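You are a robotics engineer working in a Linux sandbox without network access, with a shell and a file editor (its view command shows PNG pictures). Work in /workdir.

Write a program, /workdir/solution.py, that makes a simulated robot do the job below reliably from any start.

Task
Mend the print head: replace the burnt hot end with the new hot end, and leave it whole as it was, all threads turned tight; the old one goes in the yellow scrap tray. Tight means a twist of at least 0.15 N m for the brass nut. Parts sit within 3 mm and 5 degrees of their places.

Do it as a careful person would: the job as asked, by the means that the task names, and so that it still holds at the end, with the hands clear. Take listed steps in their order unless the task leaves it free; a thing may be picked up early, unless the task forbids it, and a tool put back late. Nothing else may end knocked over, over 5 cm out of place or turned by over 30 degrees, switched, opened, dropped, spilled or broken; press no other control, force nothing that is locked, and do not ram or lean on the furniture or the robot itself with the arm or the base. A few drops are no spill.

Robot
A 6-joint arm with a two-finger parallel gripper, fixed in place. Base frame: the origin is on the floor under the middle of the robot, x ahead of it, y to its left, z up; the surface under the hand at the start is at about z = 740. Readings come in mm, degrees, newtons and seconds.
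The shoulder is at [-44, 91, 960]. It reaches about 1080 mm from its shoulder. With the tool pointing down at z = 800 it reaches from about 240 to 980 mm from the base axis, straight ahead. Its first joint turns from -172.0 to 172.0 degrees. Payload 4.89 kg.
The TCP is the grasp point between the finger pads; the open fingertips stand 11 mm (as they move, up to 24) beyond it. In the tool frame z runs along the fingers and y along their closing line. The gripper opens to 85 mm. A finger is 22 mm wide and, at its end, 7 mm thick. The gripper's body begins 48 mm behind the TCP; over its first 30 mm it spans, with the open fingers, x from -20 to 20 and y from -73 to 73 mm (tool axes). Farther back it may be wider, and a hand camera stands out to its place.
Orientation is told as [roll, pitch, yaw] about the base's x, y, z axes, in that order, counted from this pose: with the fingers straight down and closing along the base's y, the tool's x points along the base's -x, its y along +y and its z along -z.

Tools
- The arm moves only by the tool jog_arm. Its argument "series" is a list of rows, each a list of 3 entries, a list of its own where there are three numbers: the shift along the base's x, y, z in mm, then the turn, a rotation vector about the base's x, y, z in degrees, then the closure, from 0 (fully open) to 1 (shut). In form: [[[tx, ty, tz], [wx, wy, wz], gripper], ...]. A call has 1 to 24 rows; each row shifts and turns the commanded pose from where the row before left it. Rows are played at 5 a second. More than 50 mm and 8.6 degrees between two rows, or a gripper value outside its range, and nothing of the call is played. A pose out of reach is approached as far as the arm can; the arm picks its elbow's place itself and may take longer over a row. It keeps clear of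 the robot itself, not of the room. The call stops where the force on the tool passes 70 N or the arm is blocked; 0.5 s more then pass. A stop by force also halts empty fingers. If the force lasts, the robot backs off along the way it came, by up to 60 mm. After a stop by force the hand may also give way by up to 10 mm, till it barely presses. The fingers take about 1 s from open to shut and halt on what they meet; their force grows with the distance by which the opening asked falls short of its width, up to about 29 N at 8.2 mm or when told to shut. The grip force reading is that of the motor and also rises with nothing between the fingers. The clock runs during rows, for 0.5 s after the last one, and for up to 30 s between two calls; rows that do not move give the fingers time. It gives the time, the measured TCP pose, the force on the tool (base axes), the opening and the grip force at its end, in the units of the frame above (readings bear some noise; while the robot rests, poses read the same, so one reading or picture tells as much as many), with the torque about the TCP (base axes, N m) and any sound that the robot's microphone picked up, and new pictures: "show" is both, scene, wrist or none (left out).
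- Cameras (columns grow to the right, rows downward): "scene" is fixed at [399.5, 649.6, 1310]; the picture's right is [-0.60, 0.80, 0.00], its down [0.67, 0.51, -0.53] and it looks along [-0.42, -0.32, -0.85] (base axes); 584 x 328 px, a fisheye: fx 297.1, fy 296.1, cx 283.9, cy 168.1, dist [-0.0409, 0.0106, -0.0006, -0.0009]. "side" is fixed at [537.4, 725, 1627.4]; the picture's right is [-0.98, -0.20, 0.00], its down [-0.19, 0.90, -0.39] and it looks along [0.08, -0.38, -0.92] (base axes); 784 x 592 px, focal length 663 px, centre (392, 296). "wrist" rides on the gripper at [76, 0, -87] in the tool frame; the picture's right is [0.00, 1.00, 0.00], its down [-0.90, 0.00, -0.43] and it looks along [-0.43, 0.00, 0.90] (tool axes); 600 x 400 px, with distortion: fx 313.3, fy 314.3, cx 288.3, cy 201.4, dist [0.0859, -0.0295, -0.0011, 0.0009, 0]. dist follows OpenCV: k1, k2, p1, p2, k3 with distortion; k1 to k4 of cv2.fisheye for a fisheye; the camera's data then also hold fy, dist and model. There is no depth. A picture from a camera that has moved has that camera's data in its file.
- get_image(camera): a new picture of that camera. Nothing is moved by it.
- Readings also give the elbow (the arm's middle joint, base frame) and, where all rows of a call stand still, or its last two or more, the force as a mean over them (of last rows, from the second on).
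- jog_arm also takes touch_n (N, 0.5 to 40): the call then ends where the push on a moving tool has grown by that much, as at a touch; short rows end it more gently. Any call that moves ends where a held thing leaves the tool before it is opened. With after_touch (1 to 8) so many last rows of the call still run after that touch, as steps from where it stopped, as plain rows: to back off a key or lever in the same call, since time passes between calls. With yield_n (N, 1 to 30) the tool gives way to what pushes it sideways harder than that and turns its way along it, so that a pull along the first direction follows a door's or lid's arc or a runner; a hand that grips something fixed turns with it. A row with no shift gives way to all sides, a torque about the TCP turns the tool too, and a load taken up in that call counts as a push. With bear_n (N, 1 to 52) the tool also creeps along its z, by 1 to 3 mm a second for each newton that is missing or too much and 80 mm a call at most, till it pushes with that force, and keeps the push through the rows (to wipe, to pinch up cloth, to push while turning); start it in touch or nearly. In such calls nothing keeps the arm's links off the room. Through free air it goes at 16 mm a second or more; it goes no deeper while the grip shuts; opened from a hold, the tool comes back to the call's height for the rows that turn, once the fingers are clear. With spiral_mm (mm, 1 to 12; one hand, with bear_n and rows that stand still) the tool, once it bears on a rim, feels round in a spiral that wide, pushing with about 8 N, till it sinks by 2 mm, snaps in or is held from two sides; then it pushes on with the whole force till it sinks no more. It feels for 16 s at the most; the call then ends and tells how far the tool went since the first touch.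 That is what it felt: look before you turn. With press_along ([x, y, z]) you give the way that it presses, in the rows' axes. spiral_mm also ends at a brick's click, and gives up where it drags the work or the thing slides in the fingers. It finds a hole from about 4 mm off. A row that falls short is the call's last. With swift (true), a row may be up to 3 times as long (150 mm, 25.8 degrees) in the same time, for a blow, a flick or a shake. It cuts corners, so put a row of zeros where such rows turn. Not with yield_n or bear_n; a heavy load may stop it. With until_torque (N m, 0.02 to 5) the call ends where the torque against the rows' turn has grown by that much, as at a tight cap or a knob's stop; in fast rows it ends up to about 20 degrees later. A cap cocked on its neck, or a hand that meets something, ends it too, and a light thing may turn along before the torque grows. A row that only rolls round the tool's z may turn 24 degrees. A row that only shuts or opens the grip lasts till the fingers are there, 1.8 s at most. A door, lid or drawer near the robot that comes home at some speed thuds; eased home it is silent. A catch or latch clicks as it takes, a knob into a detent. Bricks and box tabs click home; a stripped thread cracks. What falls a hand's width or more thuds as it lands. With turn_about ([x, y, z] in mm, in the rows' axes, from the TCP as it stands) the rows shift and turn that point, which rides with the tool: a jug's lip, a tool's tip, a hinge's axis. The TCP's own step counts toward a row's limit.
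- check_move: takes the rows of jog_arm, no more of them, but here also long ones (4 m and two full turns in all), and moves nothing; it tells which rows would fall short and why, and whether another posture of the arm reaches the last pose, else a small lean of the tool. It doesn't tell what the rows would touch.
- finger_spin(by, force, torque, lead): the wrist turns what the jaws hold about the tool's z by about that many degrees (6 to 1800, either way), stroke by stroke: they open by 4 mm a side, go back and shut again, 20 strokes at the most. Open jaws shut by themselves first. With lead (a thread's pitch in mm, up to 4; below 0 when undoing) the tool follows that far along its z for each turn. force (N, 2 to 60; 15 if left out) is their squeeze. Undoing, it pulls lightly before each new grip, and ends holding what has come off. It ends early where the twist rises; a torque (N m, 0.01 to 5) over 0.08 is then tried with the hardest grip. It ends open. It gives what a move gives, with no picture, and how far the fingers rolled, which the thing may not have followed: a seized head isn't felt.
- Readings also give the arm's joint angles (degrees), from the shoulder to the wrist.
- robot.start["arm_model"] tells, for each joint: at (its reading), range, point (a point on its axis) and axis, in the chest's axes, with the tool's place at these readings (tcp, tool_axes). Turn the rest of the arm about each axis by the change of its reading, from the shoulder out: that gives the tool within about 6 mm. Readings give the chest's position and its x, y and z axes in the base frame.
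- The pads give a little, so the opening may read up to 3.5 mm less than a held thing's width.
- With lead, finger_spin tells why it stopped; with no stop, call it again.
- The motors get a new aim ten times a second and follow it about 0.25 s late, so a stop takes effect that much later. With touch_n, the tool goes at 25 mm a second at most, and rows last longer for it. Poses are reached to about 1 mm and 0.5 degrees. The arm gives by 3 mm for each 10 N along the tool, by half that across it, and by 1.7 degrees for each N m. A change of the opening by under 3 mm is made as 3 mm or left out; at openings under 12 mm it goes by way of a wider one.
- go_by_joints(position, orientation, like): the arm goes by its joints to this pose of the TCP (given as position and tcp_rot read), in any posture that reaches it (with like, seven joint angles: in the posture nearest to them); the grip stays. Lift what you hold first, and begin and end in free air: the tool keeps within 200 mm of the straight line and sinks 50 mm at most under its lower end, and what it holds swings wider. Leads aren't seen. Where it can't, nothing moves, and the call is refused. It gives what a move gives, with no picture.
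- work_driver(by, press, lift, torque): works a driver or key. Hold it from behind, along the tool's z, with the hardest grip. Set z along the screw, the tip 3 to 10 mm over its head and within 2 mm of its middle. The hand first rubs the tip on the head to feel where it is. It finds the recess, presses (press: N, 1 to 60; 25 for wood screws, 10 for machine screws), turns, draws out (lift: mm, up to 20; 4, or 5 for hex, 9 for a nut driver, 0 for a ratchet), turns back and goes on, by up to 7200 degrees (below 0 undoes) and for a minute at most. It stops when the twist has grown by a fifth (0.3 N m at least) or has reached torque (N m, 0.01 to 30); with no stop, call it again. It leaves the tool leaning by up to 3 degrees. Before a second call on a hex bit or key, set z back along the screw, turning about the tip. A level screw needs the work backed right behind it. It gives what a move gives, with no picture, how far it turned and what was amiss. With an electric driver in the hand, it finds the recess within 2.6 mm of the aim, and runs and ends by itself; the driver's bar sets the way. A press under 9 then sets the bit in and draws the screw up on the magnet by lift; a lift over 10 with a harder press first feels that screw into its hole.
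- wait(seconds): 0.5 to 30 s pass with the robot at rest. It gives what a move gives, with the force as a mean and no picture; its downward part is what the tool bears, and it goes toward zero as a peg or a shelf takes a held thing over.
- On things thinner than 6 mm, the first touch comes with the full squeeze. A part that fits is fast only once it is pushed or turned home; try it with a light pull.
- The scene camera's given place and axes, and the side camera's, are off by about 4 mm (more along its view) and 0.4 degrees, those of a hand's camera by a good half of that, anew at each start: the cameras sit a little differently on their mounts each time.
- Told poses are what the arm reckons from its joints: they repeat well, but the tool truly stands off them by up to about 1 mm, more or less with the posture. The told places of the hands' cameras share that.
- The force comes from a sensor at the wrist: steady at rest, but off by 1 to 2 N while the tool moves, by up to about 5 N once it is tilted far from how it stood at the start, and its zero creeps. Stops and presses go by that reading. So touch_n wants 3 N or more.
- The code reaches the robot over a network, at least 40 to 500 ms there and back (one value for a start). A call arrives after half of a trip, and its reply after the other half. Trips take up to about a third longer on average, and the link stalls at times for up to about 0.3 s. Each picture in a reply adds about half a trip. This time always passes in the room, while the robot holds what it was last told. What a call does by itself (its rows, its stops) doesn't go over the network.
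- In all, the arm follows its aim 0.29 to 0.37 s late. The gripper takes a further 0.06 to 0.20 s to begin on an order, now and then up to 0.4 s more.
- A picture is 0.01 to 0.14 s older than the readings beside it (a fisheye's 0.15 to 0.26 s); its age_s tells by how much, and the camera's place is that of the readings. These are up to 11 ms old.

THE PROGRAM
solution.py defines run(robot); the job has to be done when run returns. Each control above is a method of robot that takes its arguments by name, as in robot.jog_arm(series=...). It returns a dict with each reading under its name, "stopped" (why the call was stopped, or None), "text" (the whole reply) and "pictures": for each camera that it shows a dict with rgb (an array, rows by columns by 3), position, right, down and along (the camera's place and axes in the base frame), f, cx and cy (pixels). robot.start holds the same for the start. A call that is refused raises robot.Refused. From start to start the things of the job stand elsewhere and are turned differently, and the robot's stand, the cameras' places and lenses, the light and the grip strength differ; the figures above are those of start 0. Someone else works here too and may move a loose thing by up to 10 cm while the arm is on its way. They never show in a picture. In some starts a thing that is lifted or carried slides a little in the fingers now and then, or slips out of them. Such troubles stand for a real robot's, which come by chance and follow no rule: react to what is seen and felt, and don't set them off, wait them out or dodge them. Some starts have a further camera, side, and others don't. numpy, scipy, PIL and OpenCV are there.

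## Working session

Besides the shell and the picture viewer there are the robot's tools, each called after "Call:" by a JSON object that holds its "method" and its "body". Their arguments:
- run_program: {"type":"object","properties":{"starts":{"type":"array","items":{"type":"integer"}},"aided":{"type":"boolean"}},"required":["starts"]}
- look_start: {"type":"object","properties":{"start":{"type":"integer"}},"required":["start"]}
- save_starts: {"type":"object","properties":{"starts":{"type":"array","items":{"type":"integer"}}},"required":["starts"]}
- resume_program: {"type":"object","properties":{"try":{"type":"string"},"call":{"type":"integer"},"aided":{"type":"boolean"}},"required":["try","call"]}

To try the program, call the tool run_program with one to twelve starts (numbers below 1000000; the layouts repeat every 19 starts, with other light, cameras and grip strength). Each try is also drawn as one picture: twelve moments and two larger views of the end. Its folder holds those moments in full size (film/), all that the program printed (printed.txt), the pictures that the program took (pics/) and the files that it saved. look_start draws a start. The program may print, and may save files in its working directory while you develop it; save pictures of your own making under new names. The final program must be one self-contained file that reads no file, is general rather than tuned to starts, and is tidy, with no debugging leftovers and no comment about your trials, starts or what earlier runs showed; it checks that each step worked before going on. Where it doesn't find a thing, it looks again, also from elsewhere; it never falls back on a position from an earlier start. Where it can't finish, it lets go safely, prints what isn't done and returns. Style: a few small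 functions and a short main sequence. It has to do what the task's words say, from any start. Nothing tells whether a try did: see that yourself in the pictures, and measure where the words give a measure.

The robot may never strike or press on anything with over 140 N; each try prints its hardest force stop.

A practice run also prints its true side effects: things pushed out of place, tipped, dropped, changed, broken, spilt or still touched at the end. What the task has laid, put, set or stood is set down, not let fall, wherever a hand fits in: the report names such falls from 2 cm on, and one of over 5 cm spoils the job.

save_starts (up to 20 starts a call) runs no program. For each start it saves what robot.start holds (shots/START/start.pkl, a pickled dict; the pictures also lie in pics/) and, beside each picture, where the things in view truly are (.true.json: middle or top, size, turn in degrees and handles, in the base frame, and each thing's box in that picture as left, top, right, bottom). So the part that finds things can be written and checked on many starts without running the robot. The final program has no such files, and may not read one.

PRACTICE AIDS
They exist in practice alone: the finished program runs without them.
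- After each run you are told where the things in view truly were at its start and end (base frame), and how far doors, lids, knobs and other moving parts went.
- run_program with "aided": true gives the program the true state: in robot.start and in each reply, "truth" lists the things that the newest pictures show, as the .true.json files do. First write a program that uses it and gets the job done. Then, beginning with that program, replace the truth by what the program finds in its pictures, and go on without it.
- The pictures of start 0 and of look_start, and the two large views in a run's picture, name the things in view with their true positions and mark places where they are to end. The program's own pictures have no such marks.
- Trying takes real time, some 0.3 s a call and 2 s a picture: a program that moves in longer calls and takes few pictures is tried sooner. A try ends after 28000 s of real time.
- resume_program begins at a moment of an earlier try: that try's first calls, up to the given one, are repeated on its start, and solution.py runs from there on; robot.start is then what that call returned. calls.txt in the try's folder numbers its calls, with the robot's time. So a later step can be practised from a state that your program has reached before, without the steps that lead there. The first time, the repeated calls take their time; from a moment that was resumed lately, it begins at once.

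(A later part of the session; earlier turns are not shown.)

```bash
cd /workdir/dev; ls; wc -l src/*; cat build.sh; cat ed.py; cat src/a_shapes.py
```

```text
G.json
PM.pkl
base.py
build.sh
bundle.py
core.py
ed.py
ev
exp.sh
geo.py
lg
model.py
mont.py
ov.py
rl.py
show.py
src
src_v1
t_detect.py
t_plan.py
t_search.py
t_view.py
  227 src/a_shapes.py
  307 src/b_vision.py
  130 src/c_arm.py
  261 src/d_bench.py
  350 src/e_job.py
  106 src/z_dev.py
 1381 total
#!/bin/bash
# build.sh final | build.sh "dict(...)" [extra file]
cd /workdir/dev/src; cat a_*.py b_*.py c_*.py d_*.py e_*.py > /workdir/solution.py
if [ "$1" != final ]; then cat z_dev.py >> /workdir/solution.py; echo "DEV = ${1:-{\}}" >> /workdir/solution.py; [ -n "$2" ] && cat $2 >> /workdir/solution.py; fi
python3 -c "import ast;ast.parse(open('/workdir/solution.py').read())" && wc -l /workdir/solution.py
def sub(p,*pairs):
    p='/workdir/dev/src/'+p; s=open(p).read()
    for a,b in zip(pairs[::2],pairs[1::2]):
        assert s.count(a)==1,(p,a,s.count(a)); s=s.replace(a,b)
    open(p,'w').write(s)
def block(p,a,b,new):
    p='/workdir/dev/src/'+p; s=open(p).read(); i=s.index(a); j=s.index(b,i+1) if b else len(s)
    open(p,'w').write(s[:i]+new+s[j:])
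"""Replace the burnt hot end of a print head with the new one.

The wrist camera finds every part by fitting a solid model to the picture's edges; the fingers
move each part with guarded approaches, and each step is checked before the next begins.
Lengths are in mm, angles in degrees, poses are 4 x 4 matrices in the base frame.
"""
from dataclasses import dataclass
from functools import lru_cache
from itertools import product

import cv2
import numpy as np
from scipy.ndimage import gaussian_filter, map_coordinates
from scipy.optimize import least_squares
from scipy.spatial import ConvexHull
from scipy.spatial.transform import Rotation


class Failure(Exception):
    """The job cannot go on."""


# ---------------------------------------------------------------- poses

def placed(turn, position=(0, 0, 0)):
    matrix = np.eye(4)
    matrix[:3, :3], matrix[:3, 3] = turn, position
    return matrix


def pose(position=(0, 0, 0), yaw=0.0, pitch=0.0, roll=0.0):
    return placed(Rotation.from_euler("xyz", [roll, pitch, yaw], degrees=True).as_matrix(), position)


def aligning(first, second):
    """A turn that brings one direction onto another."""
    return placed(Rotation.align_vectors([second], [first])[0].as_matrix())


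DOWN = pose(pitch=180)
inverse = np.linalg.inv


def nudge(step):
    """A small move, given as three shifts and three turns."""
    return pose(step[:3], step[5], step[4], step[3])


def raised(matrix, height):
    return pose((0, 0, height)) @ matrix


def at_height(matrix, z):
    return raised(matrix, z - matrix[2, 3])


def apply(matrix, points):
    return np.asarray(points, float) @ matrix[:3, :3].T + matrix[:3, 3]


def unit(vectors):
    return vectors / (np.linalg.norm(vectors, axis=-1, keepdims=True) + 1e-9)


def heading(matrix):
    return np.degrees(np.arctan2(-matrix[0, 1], matrix[1, 1]))


def wrapped(angle, period=360):
    return (angle + period / 2) % period - period / 2


def turn_between(start, end):
    return Rotation.from_matrix(end[:3, :3] @ start[:3, :3].T).as_rotvec(degrees=True)


def angle_between(start, end):
    return np.linalg.norm(turn_between(start, end))


def gap(first, second, axes=3):
    return np.linalg.norm((first - second)[:axes, 3])


def slant(direction, upright=(0, 0, 1)):
    return np.degrees(np.arccos(np.clip(direction @ np.transpose(upright), -1, 1)))


def grid(*ranges):
    return np.stack(np.meshgrid(*ranges), -1)


# ---------------------------------------------------------------- models of the things

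COLOURS = {
    "wood": (205, 170, 120), "finger": (58, 54, 49), "grey": (84, 85, 86), "black": (26, 25, 25),
    "red": (135, 38, 41), "steel": (150, 147, 141), "dark": (52, 49, 47), "brass": (155, 118, 42),
    "bore": (47, 33, 16), "blue": (60, 115, 195), "fins": (115, 113, 108), "burnt": (46, 37, 31),
    "white": (215, 212, 202), "yellow": (220, 170, 20),
}
WOOD, FINGER = 0, 1
BLACK_LEVEL = 20.0
PAINTS = np.array(list(COLOURS.values())) + BLACK_LEVEL
OPPONENTS = np.array([[0.2, 0.2, 0.2], [1, -1, 0], [0.5, 0.5, -1]]).T
TONES = np.log(PAINTS) @ OPPONENTS


def post(x, y, radius, zs, sides=16):
    return [(x + radius * np.cos(a), y + radius * np.sin(a), z)
            for a in np.arange(sides) * 2 * np.pi / sides for z in zs]


def rod(xs, radius, z=0.0):
    return [(x, y, z + h) for y, h, x in post(0, 0, radius, xs)]


def box(xs, ys, zs, corner=0.0):
    if not corner:
        return [(x, y, z) for x in xs for y in ys for z in zs]
    return [point for x in (xs[0] + corner, xs[1] - corner) for y in (ys[0] + corner, ys[1] - corner)
            for point in post(x, y, corner, zs, 12)]


class Shape:
    """A rigid thing made of convex solids, each given as its colour and its corners."""

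    def __init__(self, *solids):
        self.colours = np.array([list(COLOURS).index(colour) for colour, _ in solids])
        self.corners = np.vstack([corners for _, corners in solids])
        self.spans = np.cumsum([len(corners) for _, corners in solids])[:-1]
        self.centre = (self.corners.min(0) + self.corners.max(0)) / 2
        self.radius = np.linalg.norm(self.corners - self.centre, axis=1).max()
        self.planes, self.triangles, edges = [], [], []
        for colour, (_, corners) in zip(self.colours, solids):
            hull = ConvexHull(corners)
            self.planes.append(np.unique(hull.equations.round(5), axis=0).astype(np.float32))
            self.triangles.extend(hull.points[hull.simplices])
            for (i, k), j in np.ndenumerate(hull.neighbors):
                if i < j and hull.equations[i, :3] @ hull.equations[j, :3] < 0.9999:
                    edges.append((hull.points[np.delete(hull.simplices[i], k)], hull.equations[[i, j]], colour))
        self.ends, self.faces, self.edge_colours = (np.array(column) for column in zip(*edges))

    def skin(self, spacing):
        """Points spread over the solids' faces."""
        shares = np.random.default_rng(0).dirichlet([0.6] * 3, 200)
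        points = np.vstack([self.corners, *(shares @ np.array(self.triangles))])
        return points[np.unique((points / spacing).round() @ [1, 1e3, 1e6], return_index=True)[1]]

    def distance(self, points):
        """About how far points lie outside; below zero within."""
        return np.min([(points @ planes[:, :3].T + planes[:, 3]).max(-1) for planes in self.planes], axis=0)

    def outline(self, eye, spacing):
        """Points on the solids' contours as seen from eye, with their outward directions and colours."""
        facing = self.faces @ np.append(eye, 1) > 0
        edges = np.flatnonzero(facing[:, 0] != facing[:, 1])
        along = self.ends[edges, 1] - self.ends[edges, 0]
        lengths = np.linalg.norm(along, axis=1)
        marks = np.arange(spacing / 2, lengths.sum() - 1e-6, spacing)
        which = np.searchsorted(lengths.cumsum(), marks)
        edges, along = edges[which], along[which]
        points = self.ends[edges, 1] - unit(along) * (lengths.cumsum()[which] - marks)[:, None]
        outward = unit(np.cross(along, points - eye))
        outward *= np.sign((outward * self.faces[edges, :, :3].sum(1)).sum(1))[:, None]
        return points, outward, self.edge_colours[edges]


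def hot_end(block, metal, nozzle):
    return Shape((block, box((16.8, 26.8), (-7.7, 7.7), (-10.3, 10.3))), (nozzle, rod([28], 3.4) + rod([33.6], 0.7)),
                 (metal, rod((-13, 13.2), 11.2)), (metal, rod((-16.3, -13), 8)), (metal, rod((-22.6, -16.3), 6.3)),
                 (metal, rod((-26.4, -22.6), 8)))


def tray(colour, height):
    rim, foot = box((-65, 65), (-57.5, 57.5), [height], 12), box((-62, 62), (-54.5, 54.5), [0], 12)
    walls = [[point for point in rim + foot if side * point[axis] > limit]
             for axis, limit in ((0, 58), (1, 51)) for side in (-1, 1)]
    return Shape(*[(colour, solid) for solid in walls + [foot + box((-62, 62), (-54.5, 54.5), [4], 12)]])


def tip_length(width):
    """How far the fingertips stand beyond the TCP at this opening."""
    return float(np.interp(width, [0, 12, 25, 35, 42, 59, 72, 85], [23.7, 24.1, 23.7, 23, 22, 19.1, 15.5, 10.6]))


@lru_cache
def fingers(width):
    """The gripper at this opening, in the tool frame."""
    tip, solids = tip_length(width), []
    for side in (-1, 1):
        def across(*offsets):
            return [side * (width / 2 + offset) for offset in offsets]
        solids += [box((-11, 11), across(0, 8), (tip - 39, tip)),
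                   box((-7, 7), across(5, 13), (tip - 9, tip - 6)) + box((-12, 12), across(2, 20), (tip - 58, tip - 44)),
                   box((-15, 15), across(10, 36), (tip - 58, tip - 50)) + box((-19, 19), (side * 10, side * 70), (-80, -65))]
    return Shape(*[("finger", solid) for solid in solids])


# The head's origin lies on the table midway between its posts; x points to the nozzle, y to the nut.
HEAD = Shape(
    ("grey", box((-79.6, 55.2), (-72.3, 72.3), (0, 13.1))),
    ("black", box((-76.9, 32.6), (-55.7, 55.7), (27.7, 32.1))),
    ("red", box((-33.5, 29.4), (-51.7, 51.7), (32.1, 36.4))),
    ("steel", box((-75.7, -40.7), (-17.6, 17.6), (32.1, 39.1), 3)),
    ("black", box((-75.2, -41.2), (-17.1, 17.1), (39.1, 53.3), 3)),
    ("steel", box((-75.7, -40.7), (-17.6, 17.6), (53.3, 55.3), 3)),
    *[("dark", post(x, y, 2.3, (55.3, 57.4), 8)) for x in (-71.4, -45.2) for y in (-13.1, 13.1)],
    *[("steel", post(-55.4, y, 3.8, (32.1, 34.9), 8)) for y in (-40.4, 40.4)],
    ("white", rod((-40.7, -29.7), 2.1, 47)),
    *[("red", box(xs, (side * inner, side * 14.7), (36.4, top)))
      for side in (-1, 1) for xs, inner, top in (((-12, 12), 11.5, 45.3), ((-22, -17), 6.5, 50))],
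    *[("red", post(0, y, 6.9, (36.4, 66.6))) for y in (-43.1, 43.1)],
    ("steel", post(0, -43.1, 2.8, (66.6, 75.9), 8)),
    ("steel", post(0, 43.1, 2.8, (66.6, 80.2), 8)))
SHROUD = Shape(
    ("dark", box((-21, 21), (-21, 21), (20.2, 33))),
    ("dark", box((-10.9, 10.9), (-54.1, 54.1), (28.3, 33))),
    *[("dark", box((-12.8, 12.8), (side * 18.3, side * 21), (0, 20.2))) for side in (-1, 1)])
NUT = Shape(("brass", post(0, 0, 12.4, (4.2, 14), 20)), ("brass", post(0, 0, 7, (0, 4.2))),
            ("bore", post(0, 0, 3.2, (-0.05, 14.05), 12)))
NEW = hot_end("blue", "fins", "brass")
BURNT = hot_end("burnt", "burnt", "burnt")
SCRAP_TRAY = tray("yellow", 25)
SPARES_TRAY = tray("white", 12)
# What stands behind the fingers, in the tool frame: the palm, the camera, a box opposite it and the wrist.
HAND = Shape(("finger", box((-20, 20), (-38, 38), (-78, -48))), ("finger", box((52, 100), (-25, 25), (-125, -72))),
             ("finger", box((-64, 0), (-25, 25), (-135, -85))), ("finger", post(0, 0, 42, (-200, -82)))).skin(8)
```

```bash
cd /workdir/dev; cat src/b_vision.py
```

```text
# ---------------------------------------------------------------- seeing

SHADOW = np.array([0.3, 0, 0])   # the tone that a shadow takes away
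PATCH = 112


def cast(eye, rays, scene):
    """Depth (in ray lengths) and colour of what each ray meets first in a list of (shape, pose)."""
    depth, colour = np.full(len(rays), np.inf), np.full(len(rays), WOOD)
    for shape, place in scene:
        start = apply(inverse(place), eye).astype(np.float32)
        ways = (rays @ place[:3, :3]).astype(np.float32)
        near = np.flatnonzero(np.linalg.norm(np.cross(unit(ways), shape.centre - start), axis=1) < shape.radius)
        ways = ways[near].T
        for planes, paint in zip(shape.planes, shape.colours) if len(near) else ():
            slope = planes[:, :3] @ ways
            slope[slope == 0] = 1e-9
            reach = -(planes[:, :3] @ start + planes[:, 3])[:, None] / slope
            enter = np.where(slope < 0, reach, 0).max(0)
            hit = (enter < np.where(slope > 0, reach, np.inf).min(0)) & (enter < depth[near]) & (enter > 0)
            depth[near[hit]], colour[near[hit]] = enter[hit], paint
    return depth, colour


def from_above(points, scene):
    """Height and colour of the uppermost thing over each point of an (x, y) grid."""
    flat = points.reshape(-1, 2)
    eye = np.append(flat.mean(0), 9000)
    depth, colour = cast(eye, np.column_stack([flat, np.zeros(len(flat))]) - eye, scene)
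    return 9000 * (1 - depth.reshape(points.shape[:2])), colour.reshape(points.shape[:2])


def clearance(points, scene, table):
    """How far points lie from the table and from the things on it."""
    return np.min([points[..., 2] - table] + [shape.distance(apply(inverse(place), points)) for shape, place in scene], axis=0)


def widened(image, reach):
    return cv2.dilate(np.float32(image), cv2.getStructuringElement(cv2.MORPH_ELLIPSE, (2 * int(reach) + 1,) * 2))


def likeness(tones, colour):
    """How much pixels look like a colour, from 0 to 1."""
    tolerance = np.append(0.24, 0.1 + 0.22 * np.abs(TONES[colour, 1:]))
    return np.exp(-0.5 * (((tones - TONES[colour]) / tolerance) ** 2).sum(-1)).astype(np.float32)


def white_balance(rgb):
    """Gains that give the table, which fills most of a picture from high up, its model colour."""
    pixels = rgb[:len(rgb) * 3 // 5].reshape(-1, 3) + BLACK_LEVEL
    woody = likeness(np.log(pixels) @ OPPONENTS, WOOD)
    return PAINTS[WOOD] / np.median(pixels[woody > 0.3 * np.percentile(woody, 90)], 0)


class View:
    """A picture of the wrist camera with its geometry."""

    def __init__(self, picture, tool, width, mount, gains):
        self.image = ((cv2.GaussianBlur(picture["rgb"].astype(np.float32), (0, 0), 0.7) + BLACK_LEVEL)
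                      * np.float32(gains))
        self.lens = np.array([[picture["f"], 0, picture["cx"]], [0, picture["fy"], picture["cy"]], [0, 0, 1]])
        self.dist = np.array(picture["dist"], float)
        self.camera = np.eye(4)
        self.camera[:3] = np.transpose([picture[key] for key in ("right", "down", "along", "position")])
        self.camera = self.camera @ mount
        self.tool = tool
        self.hand = (fingers(round(width)), tool)

    @property
    def eye(self):
        return self.camera[:3, 3]

    def project(self, points):
        local = apply(inverse(self.camera), points)
        x, y = np.moveaxis(np.clip(local[..., :2] / np.maximum(local[..., 2:], 1), -1.2, 1.2), -1, 0)
        k1, k2, p1, p2, k3 = self.dist
        rr = x * x + y * y
        gain = 1 + rr * (k1 + rr * (k2 + rr * k3))
        bent = np.stack([x * gain + 2 * p1 * x * y + p2 * (rr + 2 * x * x),
                         y * gain + 2 * p2 * x * y + p1 * (rr + 2 * y * y)], -1)
        return bent * self.lens.diagonal()[:2] + self.lens[:2, 2]

    def rays(self, pixels):
        flat = cv2.undistortPoints(np.reshape(pixels, (-1, 1, 2)).astype(float), self.lens, self.dist)[:, 0]
        return np.column_stack([flat, np.ones(len(flat))]) @ self.camera[:3, :3].T

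    def inside(self, pixels):
        return ((pixels >= 2) & (pixels < np.array(self.image.shape[1::-1]) - 3)).all(-1)

    def sample(self, pixels):
        return cv2.remap(self.image, pixels.astype(np.float32), None, cv2.INTER_LINEAR,
                         borderMode=cv2.BORDER_REPLICATE)

    def flatten(self, points, z):
        """The picture's tones at a grid of (x, y) points on a level plane, and which of them are in sight."""
        points = np.dstack([points, np.full(points.shape[:2], z)])
        pixels = self.project(points)
        seen = self.inside(pixels)
        seen[seen] = cast(self.eye, points[seen] - self.eye, [self.hand])[1] != FINGER
        return np.log(self.sample(pixels)) @ OPPONENTS, seen


def edges_of(view, shape, place, scene, reach):
    """A shape's visible contour: points, normals in the picture, and the offsets and strengths of edges nearby."""
    eye = apply(inverse(place), view.eye)
    pixel = np.linalg.norm(eye) / view.lens[0, 0]
    points, outward, colour = shape.outline(eye, 3 * pixel)
    inner, outer = (apply(place, points + side * 1.5 * pixel * outward) for side in (-1, 1))
    depth, seen = cast(view.eye, np.vstack([inner, outer]) - view.eye, [(shape, place), view.hand] + scene)
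    (depth_in, depth_out), (seen_in, seen_out) = np.split(depth, 2), np.split(seen, 2)
    step = 2 * (PAINTS[seen_out] - PAINTS[seen_in]) / (PAINTS[seen_out] + PAINTS[seen_in]) @ OPPONENTS
    contrast = np.linalg.norm(step, axis=1)
    centre = view.project(apply(place, points))
    keep = ((seen_in == colour) & (depth_in > 0.95) & (depth_out > 0.995) & (seen_out != FINGER)
            & (contrast > 0.3) & view.inside(centre))
    if keep.sum() < 12:
        return None
    normal = unit(view.project(outer) - view.project(inner))[keep]
    offsets = np.arange(-reach - 1.5, reach + 1.6, 0.5)
    line = view.sample(centre[keep, None] + offsets[:, None] * normal[:, None])
    change = (line[:, 4:] - line[:, :-4]) / line.mean(1, keepdims=True) @ OPPONENTS
    rise = (change * unit(step[keep])[:, None]).sum(-1) / contrast[keep, None]
    before, here, after = rise[:, :-2], rise[:, 1:-1], rise[:, 2:]
    peak = (here > before) & (here >= after) & (here > 0)
    spots = offsets[3:-3] + 0.25 * peak * (before - after) / np.minimum(before + after - 2 * here, -1e-6)
    return points[keep], normal, spots, peak * np.minimum(2 * here, 1) ** 2


def slopes_of(view, place, points, normals):
    """How far contour points move across the contour for each small move of the thing, then of the camera."""
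    moves = [nudge(step) for step in 0.01 * np.eye(6)]
    places = [place @ move for move in moves] + [view.camera @ inverse(view.camera @ move) @ place for move in moves]
    start = view.project(apply(place, points))
    return np.transpose([((view.project(apply(moved, points)) - start) * normals).sum(1) / 0.01 for moved in places])


def align(slopes, spots, strengths, spread, so_far, reach):
    """The step in the unknowns that brings contour points onto edges, and the share of points that find one."""
    step = np.zeros(len(spread))
    for blur in np.geomspace(reach / 2, 0.7, 12):
        votes = strengths * np.exp(-0.5 * ((spots - (slopes @ step)[:, None]) / blur) ** 2)
        support = votes.sum(1) / (votes.sum(1) + 0.1)
        aims = (votes * spots).sum(1) / (votes.sum(1) + 1e-9)
        weighted = slopes.T * support / (2 * blur) ** 2
        step = np.linalg.solve(weighted @ slopes + np.diag(spread ** -2.0), weighted @ aims - so_far / spread ** 2)
    return step, support.mean()


def spread_in(place, spread):
    """How far a pose may be off along and about its own axes, given that for the axes in which it is told."""
    return (np.reshape(spread, (2, 3)) @ np.abs(place[:3, :3])).ravel()


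def fit(views, shape, place, scene, spread, reaches=(12, 6, 3)):
    """Refine a pose on the edges; spread tells how far each of its six values may be off.

    With six more values the camera's place on its mount is refined too.
    Returns the pose, the support that it has in the edges and the correction of the mount.
    """
    spread = np.maximum(np.append(spread, np.zeros(12 - len(spread))), 1e-3)
    total, mount, support = np.zeros(12), np.eye(4), 0.0
    for reach in reaches:
        found = [(view, edges_of(view, shape, place, scene, reach)) for view in views]
        found = [(slopes_of(view, place, *edges[:2]), *edges[2:]) for view, edges in found if edges]
        if not found:
            return place, 0.0, mount
        step, support = align(*(np.vstack(column) for column in zip(*found)), spread, total, reach)
        total, place, mount = total + step, place @ nudge(step[:6]), mount @ nudge(step[6:])
        for view in views:
            view.camera = view.camera @ nudge(step[6:])
    return place, support, mount


def colour_match(view, shape, place, scene):
    """How well the picture shows the shape's main colours where they should be, from 0 to 1."""
    corners = view.project(apply(place, shape.corners))
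    pixels = grid(*np.linspace(corners.min(0), corners.max(0), 36).T).reshape(-1, 2)
    rays = view.rays(pixels)
    depth, colour = cast(view.eye, rays, [(shape, place)])
    seen = (depth < cast(view.eye, rays, [view.hand] + scene)[0]) & view.inside(pixels)
    if seen.sum() < 0.3 * np.isfinite(depth).sum() + 1:
        return 0.0
    tones = np.log(view.sample(pixels[None]))[0] @ OPPONENTS
    return min(likeness(tones[seen & (colour == c)], c).mean() for c in main_colours(colour[seen]))


def main_colours(colours):
    return [c for c in np.unique(colours) if c != WOOD and (colours == c).sum() > 0.1 * (colours != WOOD).sum()]


def candidates(view, shape, rest, period, count=3):
    """Scores and poses at which the picture resembles the shape, lying like rest but for its place and heading."""
    corners = apply(rest, shape.corners)
    cell = (view.eye[2] - corners[:, 2].mean()) / 130
    ahead = view.camera[:3, 2]
    points = grid(*[np.arange(-170, 171) * cell] * 2) + (view.eye - ahead * 130 * cell / ahead[2])[:2]
    half = int(np.linalg.norm(corners[:, :2], axis=1).max() / cell) + 5
    patch = grid(*[np.arange(-half, half + 1) * cell] * 2)
    heights, plan = from_above(patch, [(shape, rest)])
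    ring = (cv2.dilate(np.uint8(plan != WOOD), np.ones((9, 9))) > 0) & (plan == WOOD)
    yaws, colours = np.arange(0, period, 12), main_colours(plan)
    scores = np.ones((len(yaws), *points.shape[:2]), np.float32)
    for colour in colours:
        tones, seen = view.flatten(points, np.median(heights[plan == colour]))
        alike = likeness(tones, colour) * seen
        pattern = np.float32((plan == colour) / (plan == colour).sum() - 0.7 * ring / ring.sum())
        for score, yaw in zip(scores, yaws):
            turned = cv2.warpAffine(pattern, cv2.getRotationMatrix2D((half, half), -float(yaw), 1), pattern.shape)
            score *= np.maximum(cv2.filter2D(alike, -1, turned, borderType=cv2.BORDER_CONSTANT), 0.01)
    for _ in range(count):
        k, row, column = best = np.unravel_index(scores.argmax(), scores.shape)
        yield scores[best] ** (1 / len(colours)), pose((*points[row, column], 0), yaws[k]) @ rest
        near = np.linalg.norm(points - points[row, column], axis=-1) < half * cell * 0.6
        scores[np.abs(wrapped(yaws - yaws[k], period)) < 40] *= ~near


class Evidence:
    """For each colour of a shape, where a picture shows it (up to 1) rather than the known scene (down to -1)."""

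    def __init__(self, view, shape, scene, table):
        self.view, size = view, view.image.shape[1::-1]
        pixels = grid(*[np.arange(0.5, length, 2) for length in size])
        rays = view.rays(pixels)
        depth, expected = cast(view.eye, rays, [view.hand] + scene)
        self.heights, expected = (
            cv2.resize(np.float32(layer).reshape(pixels.shape[:2]), size, interpolation=cv2.INTER_NEAREST)
            for layer in (np.where(expected == WOOD, table, view.eye[2] + rays[:, 2] * depth), expected))
        tones = np.log(view.image) @ OPPONENTS
        con = np.max([np.maximum(likeness(tones, colour), 0.7 * likeness(tones + SHADOW, colour)) * widened(expected == colour, 3)
                      for colour in np.unique(expected).astype(int)], axis=0)
        pros = {colour: likeness(tones, colour) for colour in shape.colours}
        self.images = {colour: (pro - con) / (pro + con + 0.04) * (1 - widened(expected == FINGER, 8)) for colour, pro in pros.items()}

    def at(self, points, colour):
        """The evidence that this colour fills the points; none where they are out of sight."""
        pixels = self.view.project(points)
        column, row = np.moveaxis(np.clip(pixels.round(), 0, np.array(self.heights.shape[::-1]) - 1).astype(int), -1, 0)
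        return self.images[colour][row, column] * (points[..., 2] > self.heights[row, column]) * self.view.inside(pixels)

    def focus(self, middle, reach):
        """Keep a small patch round a point, without what may hide that point."""
        scale = PATCH / 2 / reach * np.linalg.norm(self.view.eye - middle) / self.view.lens[0, 0]
        self.zoom = np.column_stack([scale * np.eye(2), PATCH / 2 - scale * self.view.project(middle)])
        open_to_view = widened(self.heights, 2) < middle[2]
        self.patches = {colour: cv2.warpAffine(np.where(open_to_view, image, np.maximum(image, 0)), self.zoom, (PATCH, PATCH))
                        for colour, image in self.images.items()}

    def covered(self, shape, corners):
        """The evidence under the shape's silhouette, for each of many sets of its corners."""
        pixels = (8 * (self.view.project(corners) @ self.zoom[:, :2] + self.zoom[:, 2])).round().astype(np.int32)
        solids, sums = np.split(pixels, shape.spans, axis=1), np.zeros(len(corners))
        for (colour, patch), i in product(self.patches.items(), range(len(corners))):
            mask = np.zeros((PATCH, PATCH), np.float32)
            for k in np.flatnonzero(shape.colours == colour):
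                cv2.fillConvexPoly(mask, cv2.convexHull(solids[k][i]), 1, shift=3)
            sums[i] += np.vdot(mask, patch)
        return sums


def evolve(score, turns, centres, strides):
    """The best pose that random trials find, starting from many and dropping the poor ones as the steps shrink."""
    chance, scores = np.random.default_rng(0), score(turns, centres)
    for count, rounds, step in ((120, 12, 1.0), (40, 40, 0.6), (16, 70, 0.3), (6, 80, 0.12)):
        best = np.argsort(-scores)[:count]
        turns, centres, scores = turns[best], centres[best], scores[best]
        for _ in range(rounds):
            steps = chance.normal(0, step, (count, 6)) * (chance.random((count, 6)) < 0.6) * strides
            new_turns, new_centres = Rotation.from_rotvec(steps[:, 3:], degrees=True).as_matrix() @ turns, centres + steps[:, :3]
            new_scores = score(new_turns, new_centres)
            better = new_scores > scores
            turns[better], centres[better], scores[better] = new_turns[better], new_centres[better], new_scores[better]
    return placed(turns[scores.argmax()], centres[scores.argmax()])


def search(views, shape, spot, scene, table):
    """Poses near a spot, flat and then askew, at which a shape fills the silhouettes in several pictures."""
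    voxel, reach, chance = 2 + shape.radius / 30, shape.radius + 25, np.random.default_rng(0)
    corner = np.append(spot[:2, 3] - reach, table - 2 * voxel)
    points = grid(*[np.arange(low, high, voxel) for low, high in zip(corner, spot[:3, 3] + reach)]).swapaxes(0, 1)
    room = clearance(points, scene, table)
    clues = [Evidence(view, shape, scene, table) for view in views]
    volume = np.mean([clue.at(points, shape.colours[0]) for clue in clues], axis=0)
    odds = np.maximum(gaussian_filter(np.where(room > 0, volume, -0.5), 1.5).ravel(), 1e-3) ** 6
    middles = chance.choice(points.reshape(-1, 3), 1200, p=odds / odds.sum())
    middle = np.median(middles, 0)
    for clue in clues:
        clue.focus(middle, 1.5 * shape.radius + 10)
    pivot = shape.corners[:shape.spans[0]].mean(0)
    corners, skin = shape.corners - pivot, shape.skin(shape.radius / 5) - pivot

    def score(turns, centres):
        backs = turns.swapaxes(1, 2)
        index = (skin @ backs + centres[:, None] - corner) / voxel
        hover = np.abs(map_coordinates(room, index.T, order=1, mode="nearest").min(0))
        covered = sum(clue.covered(shape, corners @ backs + centres[:, None]) for clue in clues)
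        return covered - np.abs(covered) * 0.02 * np.clip(hover - 0.7, 0, 10)

    for tilt in (0, 1):
        angles = chance.uniform(0, 4, (len(middles), 3))
        angles[:, :2] = angles[:, :2] if tilt else angles[:, :2].round()
        turns = Rotation.from_euler("xyz", 90 * angles, degrees=True).as_matrix()
        strides = np.array([1.5 + shape.radius / 15] * 3 + [14 * tilt, 14 * tilt, 14])
        guess = evolve(score, turns, (middles + middle) / 2, strides) @ pose(-pivot)
        place, support, _ = fit(views, shape, guess, scene, spread_in(guess, [1.5, 1.5, 1, 3 * tilt, 3 * tilt, 3]), (4, 3))
        yield place, support * np.mean([colour_match(view, shape, place, scene) for view in views])
```

```bash
cd /workdir/dev; cat src/c_arm.py src/d_bench.py
```

```text
# ---------------------------------------------------------------- moving

FULL_WIDTH = 85.0
WAIST = np.array([60.0, 0.0])   # the first joint's axis
LINK_RING = 55 * unit(np.array([(0, 0, -1)] + post(0, 0, 1, (-1, 0), 8)))   # the lower half of a link's girth
STILL = [(np.zeros(3), np.zeros(3))] * 2


def bearing(matrix):
    x, y = matrix[:2, 3] - WAIST
    return np.degrees(np.arctan2(y, x))


def within_reach(matrix):
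    """An upright pose of the tool, drawn towards the robot if the arm would have to stretch for it."""
    matrix, out = matrix.copy(), matrix[:2, 3] - WAIST
    reach = np.hypot(100 + np.sqrt(760 ** 2 - (matrix[2, 3] - 718) ** 2), 130)
    matrix[:2, 3] = WAIST + unit(out) * min(np.linalg.norm(out), reach)
    return matrix


class Arm:
    """Straight moves of the tool, the fingers' opening and the arm's geometry."""

    def __init__(self, robot):
        self.robot, self.reading = robot, robot.start
        model = robot.start["arm_model"]
        self.real = np.ptp(model["range"], axis=1) > 0
        self.limits, self.axes = np.array(model["range"])[self.real], np.array(model["axis"])[self.real]
        self.pivots = np.array(model["point"])[self.real] + robot.start["chest position"]
        self.first_joints, self.first_tool = self.joints, self.tool
        self.opening = self.width

    @property
    def tool(self):
        roll, pitch, yaw = self.reading["tcp_rot"]
        return pose(self.reading["position"], yaw, pitch, roll) @ DOWN

    @property
    def joints(self):
        return np.array(self.reading["joint angles"])[self.real]

    @property
    def width(self):
        return self.reading["width"]

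    def chain(self, joints):
        """The joints' places and the tool's pose at these joint angles."""
        turns = Rotation.from_rotvec(self.axes * (joints - self.first_joints)[:, None], degrees=True).as_matrix()
        moved, places = np.eye(4), []
        for pivot, turn in zip(self.pivots, turns):
            places.append(apply(moved, pivot))
            moved = moved @ placed(turn, pivot - turn @ pivot)
        return np.array(places), moved @ self.first_tool

    def posture(self, target):
        """The joint angles that come nearest to a pose of the tool."""
        swing, guess = bearing(target) - bearing(self.first_tool), self.first_joints.copy()
        guess[[0, -1]] += swing, swing - heading(target) + heading(self.first_tool)
        joints = least_squares(lambda angles: ((self.chain(angles)[1] - target)[:3] * [200, 200, 200, 1]).ravel(),
                               guess, method="lm", max_nfev=150).x
        return np.append(joints[:-1], wrapped(joints[-1]))

    def underside(self, target):
        """Points on the underside of the arm's links at a pose of the tool; None if the arm cannot take it."""
        joints = self.posture(target)
        places, tool = self.chain(joints)
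        if gap(tool, target) > 1 or np.any(np.abs(joints - self.limits.mean(1)) > np.ptp(self.limits, axis=1) / 2 - 6):
            return None
        spine = np.vstack([np.linspace(start, end, 12) for start, end in zip(places[1:], places[2:])])[8:-4]
        return (spine[:, None] + LINK_RING).reshape(-1, 3)

    def way(self, target, step):
        """Poses from here to the target, turning the way that keeps the last joint in its range."""
        start, change = self.tool, self.posture(target) - self.joints
        yaw = change[0] - change[-1]
        yaw += wrapped(heading(target) - heading(start) - yaw)
        first, last = (turn_between(pose(yaw=heading(end)) @ DOWN, end) for end in (start, target))
        poses = []
        for share in np.linspace(0, 1, int(max(gap(start, target) / step, (abs(yaw) + np.linalg.norm(last - first)) / 8)) + 2):
            lean = Rotation.from_rotvec(first + share * (last - first), degrees=True).as_matrix()
            poses.append(placed(lean, (start + share * (target - start))[:3, 3]) @ pose(yaw=heading(start) + share * yaw) @ DOWN)
        return poses

    def jog(self, steps, **options):
        """Play (shift, turn) steps; tells whether all of them ran."""
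        closure = float(np.clip(1 - self.opening / FULL_WIDTH, 0, 1))
        for first in range(0, len(steps), 24):
            rows = [[list(map(float, shift)), list(map(float, turn)), closure] for shift, turn in steps[first:first + 24]]
            self.reading = self.robot.jog_arm(series=rows, **options)
            if self.reading["stopped"]:
                return False
        return True

    def follow(self, poses, step, **options):
        steps = []
        for start, end in zip([self.tool] + poses, poses):
            count = int(gap(start, end) / step) + 1
            steps += [((end - start)[:3, 3] / count, turn_between(start, end) / count)] * count
        return self.jog(steps, **options)

    def move(self, target, step=25.0, **options):
        return self.follow(self.way(target, step)[1:], step, **options)

    def settle(self, target):
        """Move to a pose nearby and take out what is left of the error; tells whether the tool is there."""
        for _ in range(3):
            if gap(self.tool, target) < 0.7 and angle_between(self.tool, target) < 0.7:
                break
            if not self.move(target, step=15):
                return False
        return gap(self.tool, target) < 2

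    def feel(self, target, step=3.0):
        """Move gently towards the target; tells how far short of it the move ended."""
        way = unit((target - self.tool)[:3, 3])
        self.move(target, step, touch_n=4)
        return (target - self.tool)[:3, 3] @ way

    def set_width(self, width):
        self.opening = width
        self.jog(STILL)

    def spin(self, by, **options):
        """Turn the nut between the fingers; tells why that stopped, if it did."""
        self.reading = self.robot.finger_spin(by=by, force=20, lead=float(np.sign(by)), **options)
        self.opening = self.width
        return self.reading["stopped"] or ""


# ---------------------------------------------------------------- the things on the table

TABLE_GUESS = 740.0
CELL = 2.0
PLAN = grid(np.arange(-200, 1100, CELL), np.arange(-600, 1100, CELL))   # the cells of the height maps
TALLEST = 275.0    # the height taken for what is neither bare table nor a known thing
MARGIN = 10.0      # the room kept round hand and part on their way
SURVEY_BEARINGS = (35, 60, 10, -15, 85, -40)
SURVEY_RADIUS, SURVEY_HEIGHT = 640.0, 410.0
LEVEL = np.array([15, 15, 0, 0, 0, 10])   # how far a thing that lies flat may be off where it is expected
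X, Y, Z = np.eye(3)
SPOKES = [np.array(spoke) for spoke in post(0, 0, 1, [0], 24)]


@dataclass(eq=False)
class Thing:
    name: str
    shape: Shape
    period: int                  # the turn about its own z after which it looks the same
    place: np.ndarray = None     # where it was last seen
    lost: bool = False           # whether it may have left that place


@dataclass(eq=False)
class Part(Thing):
    seat: np.ndarray = None      # its pose in the head's frame when it is fitted
    grip: np.ndarray = None      # the tool's pose in its frame for fitting it
    width: float = 0.0           # its width in that grip
    holds: list = None           # all the ways to pinch it: point, closing line and width
    upright: list = None         # its directions that point up when it is ready for that grip
    halfway: list = None         # and those that point up when it is a quarter turn from that
    on_head: np.ndarray = None   # its pose in the head's frame while it is there

    def facing(self, place, yaw):
        """Of the poses in which the part looks as at place, the one whose heading is nearest to yaw."""
        if self.period == 360 and place[2, 2] < 0:
            place = place @ pose(roll=180)
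        return place @ pose(yaw=self.period * round(wrapped(yaw - heading(place)) / self.period))


def parts():
    nut = Part("brass nut", NUT, 6, seat=pose((0, 43.1, 72)), grip=pose((0, 0, 27), 90) @ DOWN, width=25,
               holds=[((0, 0, 7.5), spoke, 25) for spoke in SPOKES[:12]] + [((0, 0, 7), Z, 14)], upright=[Z], halfway=SPOKES)
    shroud = Part("fan shroud", SHROUD, 180, seat=pose((0, 0, 39)), grip=pose((0, 0, 45), 90) @ DOWN, width=42,
                  holds=[((0, 0, 26), X, 42), ((0, 0, 10), Y, 42), ((15, 0, 26), Y, 42), ((-15, 0, 26), Y, 42),
                         ((0, 36, 30), X, 22), ((0, -36, 30), X, 22)], upright=[Z], halfway=[X, -X])
    around = [np.roll(spoke, 1) for spoke in SPOKES]
    fins = [((x, 0, 0), line, width) for line in around[:12] for x, width in ((0, 22), (-25, 16))]
    old = Part("burnt hot end", BURNT, 360, seat=pose((0, 0, 47)), grip=pose((26.5, 0, 16.5)) @ DOWN, width=16,
               holds=fins, upright=around, halfway=[])
    new = Part("new hot end", NEW, 360, seat=pose((-0.6, 0, 47)), grip=pose((0, 0, 19.7)) @ DOWN, width=22,
               holds=fins + [((3.6, 0, 0), X, 60)], upright=[Z, -Z], halfway=[Y, -Y])
    for part in (nut, shroud, old):
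        part.on_head = part.seat
    return nut, shroud, old, new


def cells(points):
    """Rows and columns of the height maps under these points."""
    index = np.clip(((points[..., :2] - PLAN[0, 0]) / CELL).round(), 0, np.array(PLAN.shape[1::-1]) - 1).astype(int)
    return index[..., 1], index[..., 0]


def window(centre, reach):
    return tuple(slice(*ends) for ends in cells(centre[:2] + np.array([[-reach], [reach]])))


def headroom(relief, points):
    return (points[:, 2] - relief[cells(points)]).min()


@lru_cache
def finger_points(width):
    return fingers(round(width)).skin(4)


def hand_points(width):
    return np.vstack([finger_points(round(width)), HAND])


class Bench:
    """What is known about the things on the table, and the ways to look for them and to get past them."""

    def __init__(self, robot):
        self.arm = Arm(robot)
        self.table, self.mount, self.gains = TABLE_GUESS, np.eye(4), None
        self.bare = np.zeros(PLAN.shape[:2], bool)
        self.bases = self.head, self.scrap, self.spares = (
            Thing("print head", HEAD, 360), Thing("scrap tray", SCRAP_TRAY, 180), Thing("spares tray", SPARES_TRAY, 180))
        self.parts = self.nut, self.shroud, self.old, self.new = parts()
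        self.held, self.in_hand, self.held_width = None, None, 0.0

    def scene(self, without=None):
        """Shapes and poses of the things whose places are known."""
        for part in self.parts:
            if part is self.held:
                part.place = self.arm.tool @ self.in_hand
            elif part.on_head is not None and self.head.place is not None:
                part.place = self.head.place @ part.on_head
        return [(thing.shape, thing.place) for thing in self.bases + self.parts
                if thing.place is not None and not thing.lost and thing is not without]

    def tops(self, without):
        """A height map of the table and the known things."""
        heights = np.full(self.bare.shape, self.table, np.float32)
        for shape, place in self.scene(without):
            area = window(apply(place, shape.centre), shape.radius + CELL)
            heights[area] = np.maximum(heights[area], from_above(PLAN[area], [(shape, place)])[0])
        return heights

    def explored(self, tops):
        """The cells that hold bare table, a known thing or something small."""
        return cv2.morphologyEx(np.uint8(self.bare | (tops > self.table + 1)), cv2.MORPH_CLOSE, np.ones((33, 33))) > 0

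    def relief(self, without=None, margin=0.0):
        """A height map of all that may be in the way; the rest rises steeply from the edge of what is explored."""
        tops = self.tops(without)
        beyond = cv2.distanceTransform(np.uint8(~self.explored(tops)), cv2.DIST_L2, 5)
        return widened(np.maximum(tops, self.table + TALLEST * np.minimum(beyond / (100 / CELL), 1)), margin / CELL)

    def free_spots(self):
        """Bare, roomy spots on the table near the head, the best first."""
        tops = self.tops(self.held)
        explored = self.explored(tops)
        room, inland = (CELL * cv2.distanceTransform(np.uint8(area), cv2.DIST_L2, 5)
                        for area in (explored & (tops < self.table + 1), explored))
        room[np.linalg.norm(PLAN - WAIST, axis=-1) > 850] = 0
        merit = np.minimum(room, 90) + 0.3 * np.minimum(inland, 200) - 0.2 * np.linalg.norm(PLAN - self.head.place[:2, 3], axis=-1)
        for _ in range(15):
            best = np.unravel_index(np.where(room > 60, merit, -np.inf).argmax(), room.shape)
            if room[best] > 60:
                yield pose((*PLAN[best], self.table))
                room[window(PLAN[best], 50)] = 0

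    def clear(self, tool, width, relief, least=0.0):
        """Whether the arm can take a pose with the hand that far over the relief and its links above it."""
        if headroom(relief, apply(tool, hand_points(width))) < least:
            return False
        links = self.arm.underside(tool)
        return links is not None and headroom(relief, links) > 0

    def travel(self, target):
        """Go to a pose, or as low over it as keeps hand and part clear of everything."""
        relief = np.maximum(self.relief(self.held, MARGIN), self.table + 25) + MARGIN
        body = hand_points(self.arm.width)
        if self.held:
            body = np.vstack([body, apply(self.in_hand, self.held.shape.skin(4))])
        way = self.arm.way(target, 15)
        lowest = np.array([tool[2, 3] + max(0, -headroom(relief, apply(tool, body))) for tool in way])
        order = np.arange(len(way))
        heights = (lowest - 15 * np.abs(order - order[:, None])).max(1)
        return self.arm.follow([at_height(tool, z) for tool, z in zip(way, heights)] + [at_height(target, lowest[-1])], 22)

    def look(self):
        picture = self.arm.robot.get_image(camera="wrist")["pictures"]["wrist"]
        if self.gains is None:
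            self.gains = white_balance(picture["rgb"])
        return View(picture, self.arm.tool, self.arm.width, self.mount, self.gains)

    def look_from(self, target):
        """A picture from a pose, or from over it if that is too tight; it adds to what is known to be bare table."""
        relief = self.relief(self.held, MARGIN)
        for lift in range(0, 240, 30):
            station = within_reach(raised(target, lift))
            if self.clear(station, self.arm.width, relief, MARGIN) or station[2, 3] > self.table + TALLEST + 50:
                break
        if station[2, 3] > self.arm.tool[2, 3] + 5:
            self.arm.move(within_reach(at_height(self.arm.tool, station[2, 3])))
        self.travel(station)
        view = self.look()
        area = window(view.eye, 1.3 * (view.eye[2] - self.table))
        tones, seen = view.flatten(PLAN[area], self.table)
        woody = seen & (np.abs(tones - TONES[WOOD] + (0.1, 0, 0)) < (0.5, 0.09, 0.16)).all(-1)
        self.bare[area] |= cv2.morphologyEx(np.uint8(woody), cv2.MORPH_OPEN, np.ones((7, 7))) > 0
        return view

    def look_at(self, place, height, yaw, back=0.0):
        """A picture of a place with the tool at this height over the table and this far short of it."""
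        return self.look_from(pose((*place[:2, 3], self.table + height), yaw) @ pose((-back, 0, 0)) @ DOWN)

    def overviews(self, place=None):
        """Pictures from high up: of a place from three sides, then of the whole table."""
        for turn in (0, 120, -120) if place is not None else ():
            yield self.look_at(place, 260, bearing(place) + turn, 40)
        for angle in SURVEY_BEARINGS:
            yield self.look_from(pose(yaw=angle) @ pose((SURVEY_RADIUS, 0, self.table + SURVEY_HEIGHT)) @ DOWN)

    def judge(self, thing, view, guess, spread=LEVEL):
        """The thing's pose near the guess, and how well the picture bears it out."""
        scene = self.scene(thing)
        place, support, _ = fit([view], thing.shape, guess, scene, spread)
        return place, support * colour_match(view, thing.shape, place, scene)

    def detect(self, thing, view, height=0.0):
        """Search a whole picture for a thing that lies flat, that high over the table; tells whether it is there."""
        guesses = candidates(view, thing.shape, pose((0, 0, self.table + height)), thing.period)
        place, quality = max((self.judge(thing, view, guess) for score, guess in guesses if score > 0.25),
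                             key=lambda found: found[1], default=(None, 0))
        if quality > 0.2:
            thing.place = place
        return quality > 0.2

    def track(self, thing, view, spread=LEVEL):
        """Refresh the pose of a thing that should be where it was; tells whether it is."""
        self.scene()
        place, quality = self.judge(thing, view, thing.place, spread)
        there = gap(place, thing.place) < np.interp(quality, [0.08, 0.1, 0.25, 0.4], [0, 2.5, 3, 8])
        if there:
            thing.place = place
        return there

    def find(self, *wanted):
        """Look for the head or the trays, first where they were last seen."""
        for view in self.overviews(wanted[0].place):
            wanted = [thing for thing in wanted if not self.detect(thing, view)]
            if not wanted:
                return
        raise Failure(f"the {wanted[0].name} was not found")

    def hints(self, part, view):
        """Spots at which a picture shows something of the part's colours that the known things do not explain."""
        tops, area = self.tops(part), window(view.eye, 1.3 * (view.eye[2] - self.table))
        points = np.dstack([PLAN[area], tops[area] + 8])
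        clues = np.maximum(Evidence(view, part.shape, self.scene(part), self.table).at(points, part.shape.colours[0]), 0) * self.explored(tops)[area]
        clues = gaussian_filter(clues, (5 + part.shape.radius / 5) / CELL)
        for _ in range(2):
            best = np.unravel_index(clues.argmax(), clues.shape)
            if clues[best] > 0.15:
                near = np.linalg.norm(PLAN[area] - PLAN[area][best], axis=-1) < part.shape.radius + 20
                clues[near] = 0
                yield pose((*PLAN[area][best], tops[area][near].max()))

    def locate(self, part):
        """Find a part in whatever way it lies."""
        self.scene()
        part.lost, part.on_head = True, None
        self.arm.move(raised(self.arm.tool, 40))
        self.arm.set_width(FULL_WIDTH)
        for overview in self.overviews(part.place):
            for base in self.bases:
                self.track(base, overview) or self.detect(base, overview)
            for spot in self.hints(part, overview):
                height = spot[2, 3] - self.table + part.shape.radius + 45
                views = [self.look_at(spot, height, bearing(spot) + turn, 25) for turn in (135, 45, -45, -135)]
                for base, view in product(self.bases, views):
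                    self.track(base, view)
                flat, askew = search(views, part.shape, spot, self.scene(part), self.table)
                place, quality = askew if askew[1] > 1.25 * flat[1] else flat
                if quality > 0.11:
                    part.place, part.lost = part.facing(place, heading(part.place)), False
                    return self.note_if_fitted(part)
        raise Failure(f"the {part.name} was not found")

    def note_if_fitted(self, part):
        """Count a part to the head if it sits in its place; the nut may stand higher on its stud."""
        place = inverse(self.head.place) @ part.facing(part.place, heading(self.head.place))
        seat = raised(part.seat, np.clip(place[2, 3] - part.seat[2, 3], 0, 9) if part is self.nut else 0)
        if gap(place, seat) < 2.5 and angle_between(place, seat) < (12 if part.period != 180 else 4):
            part.on_head = seat
```

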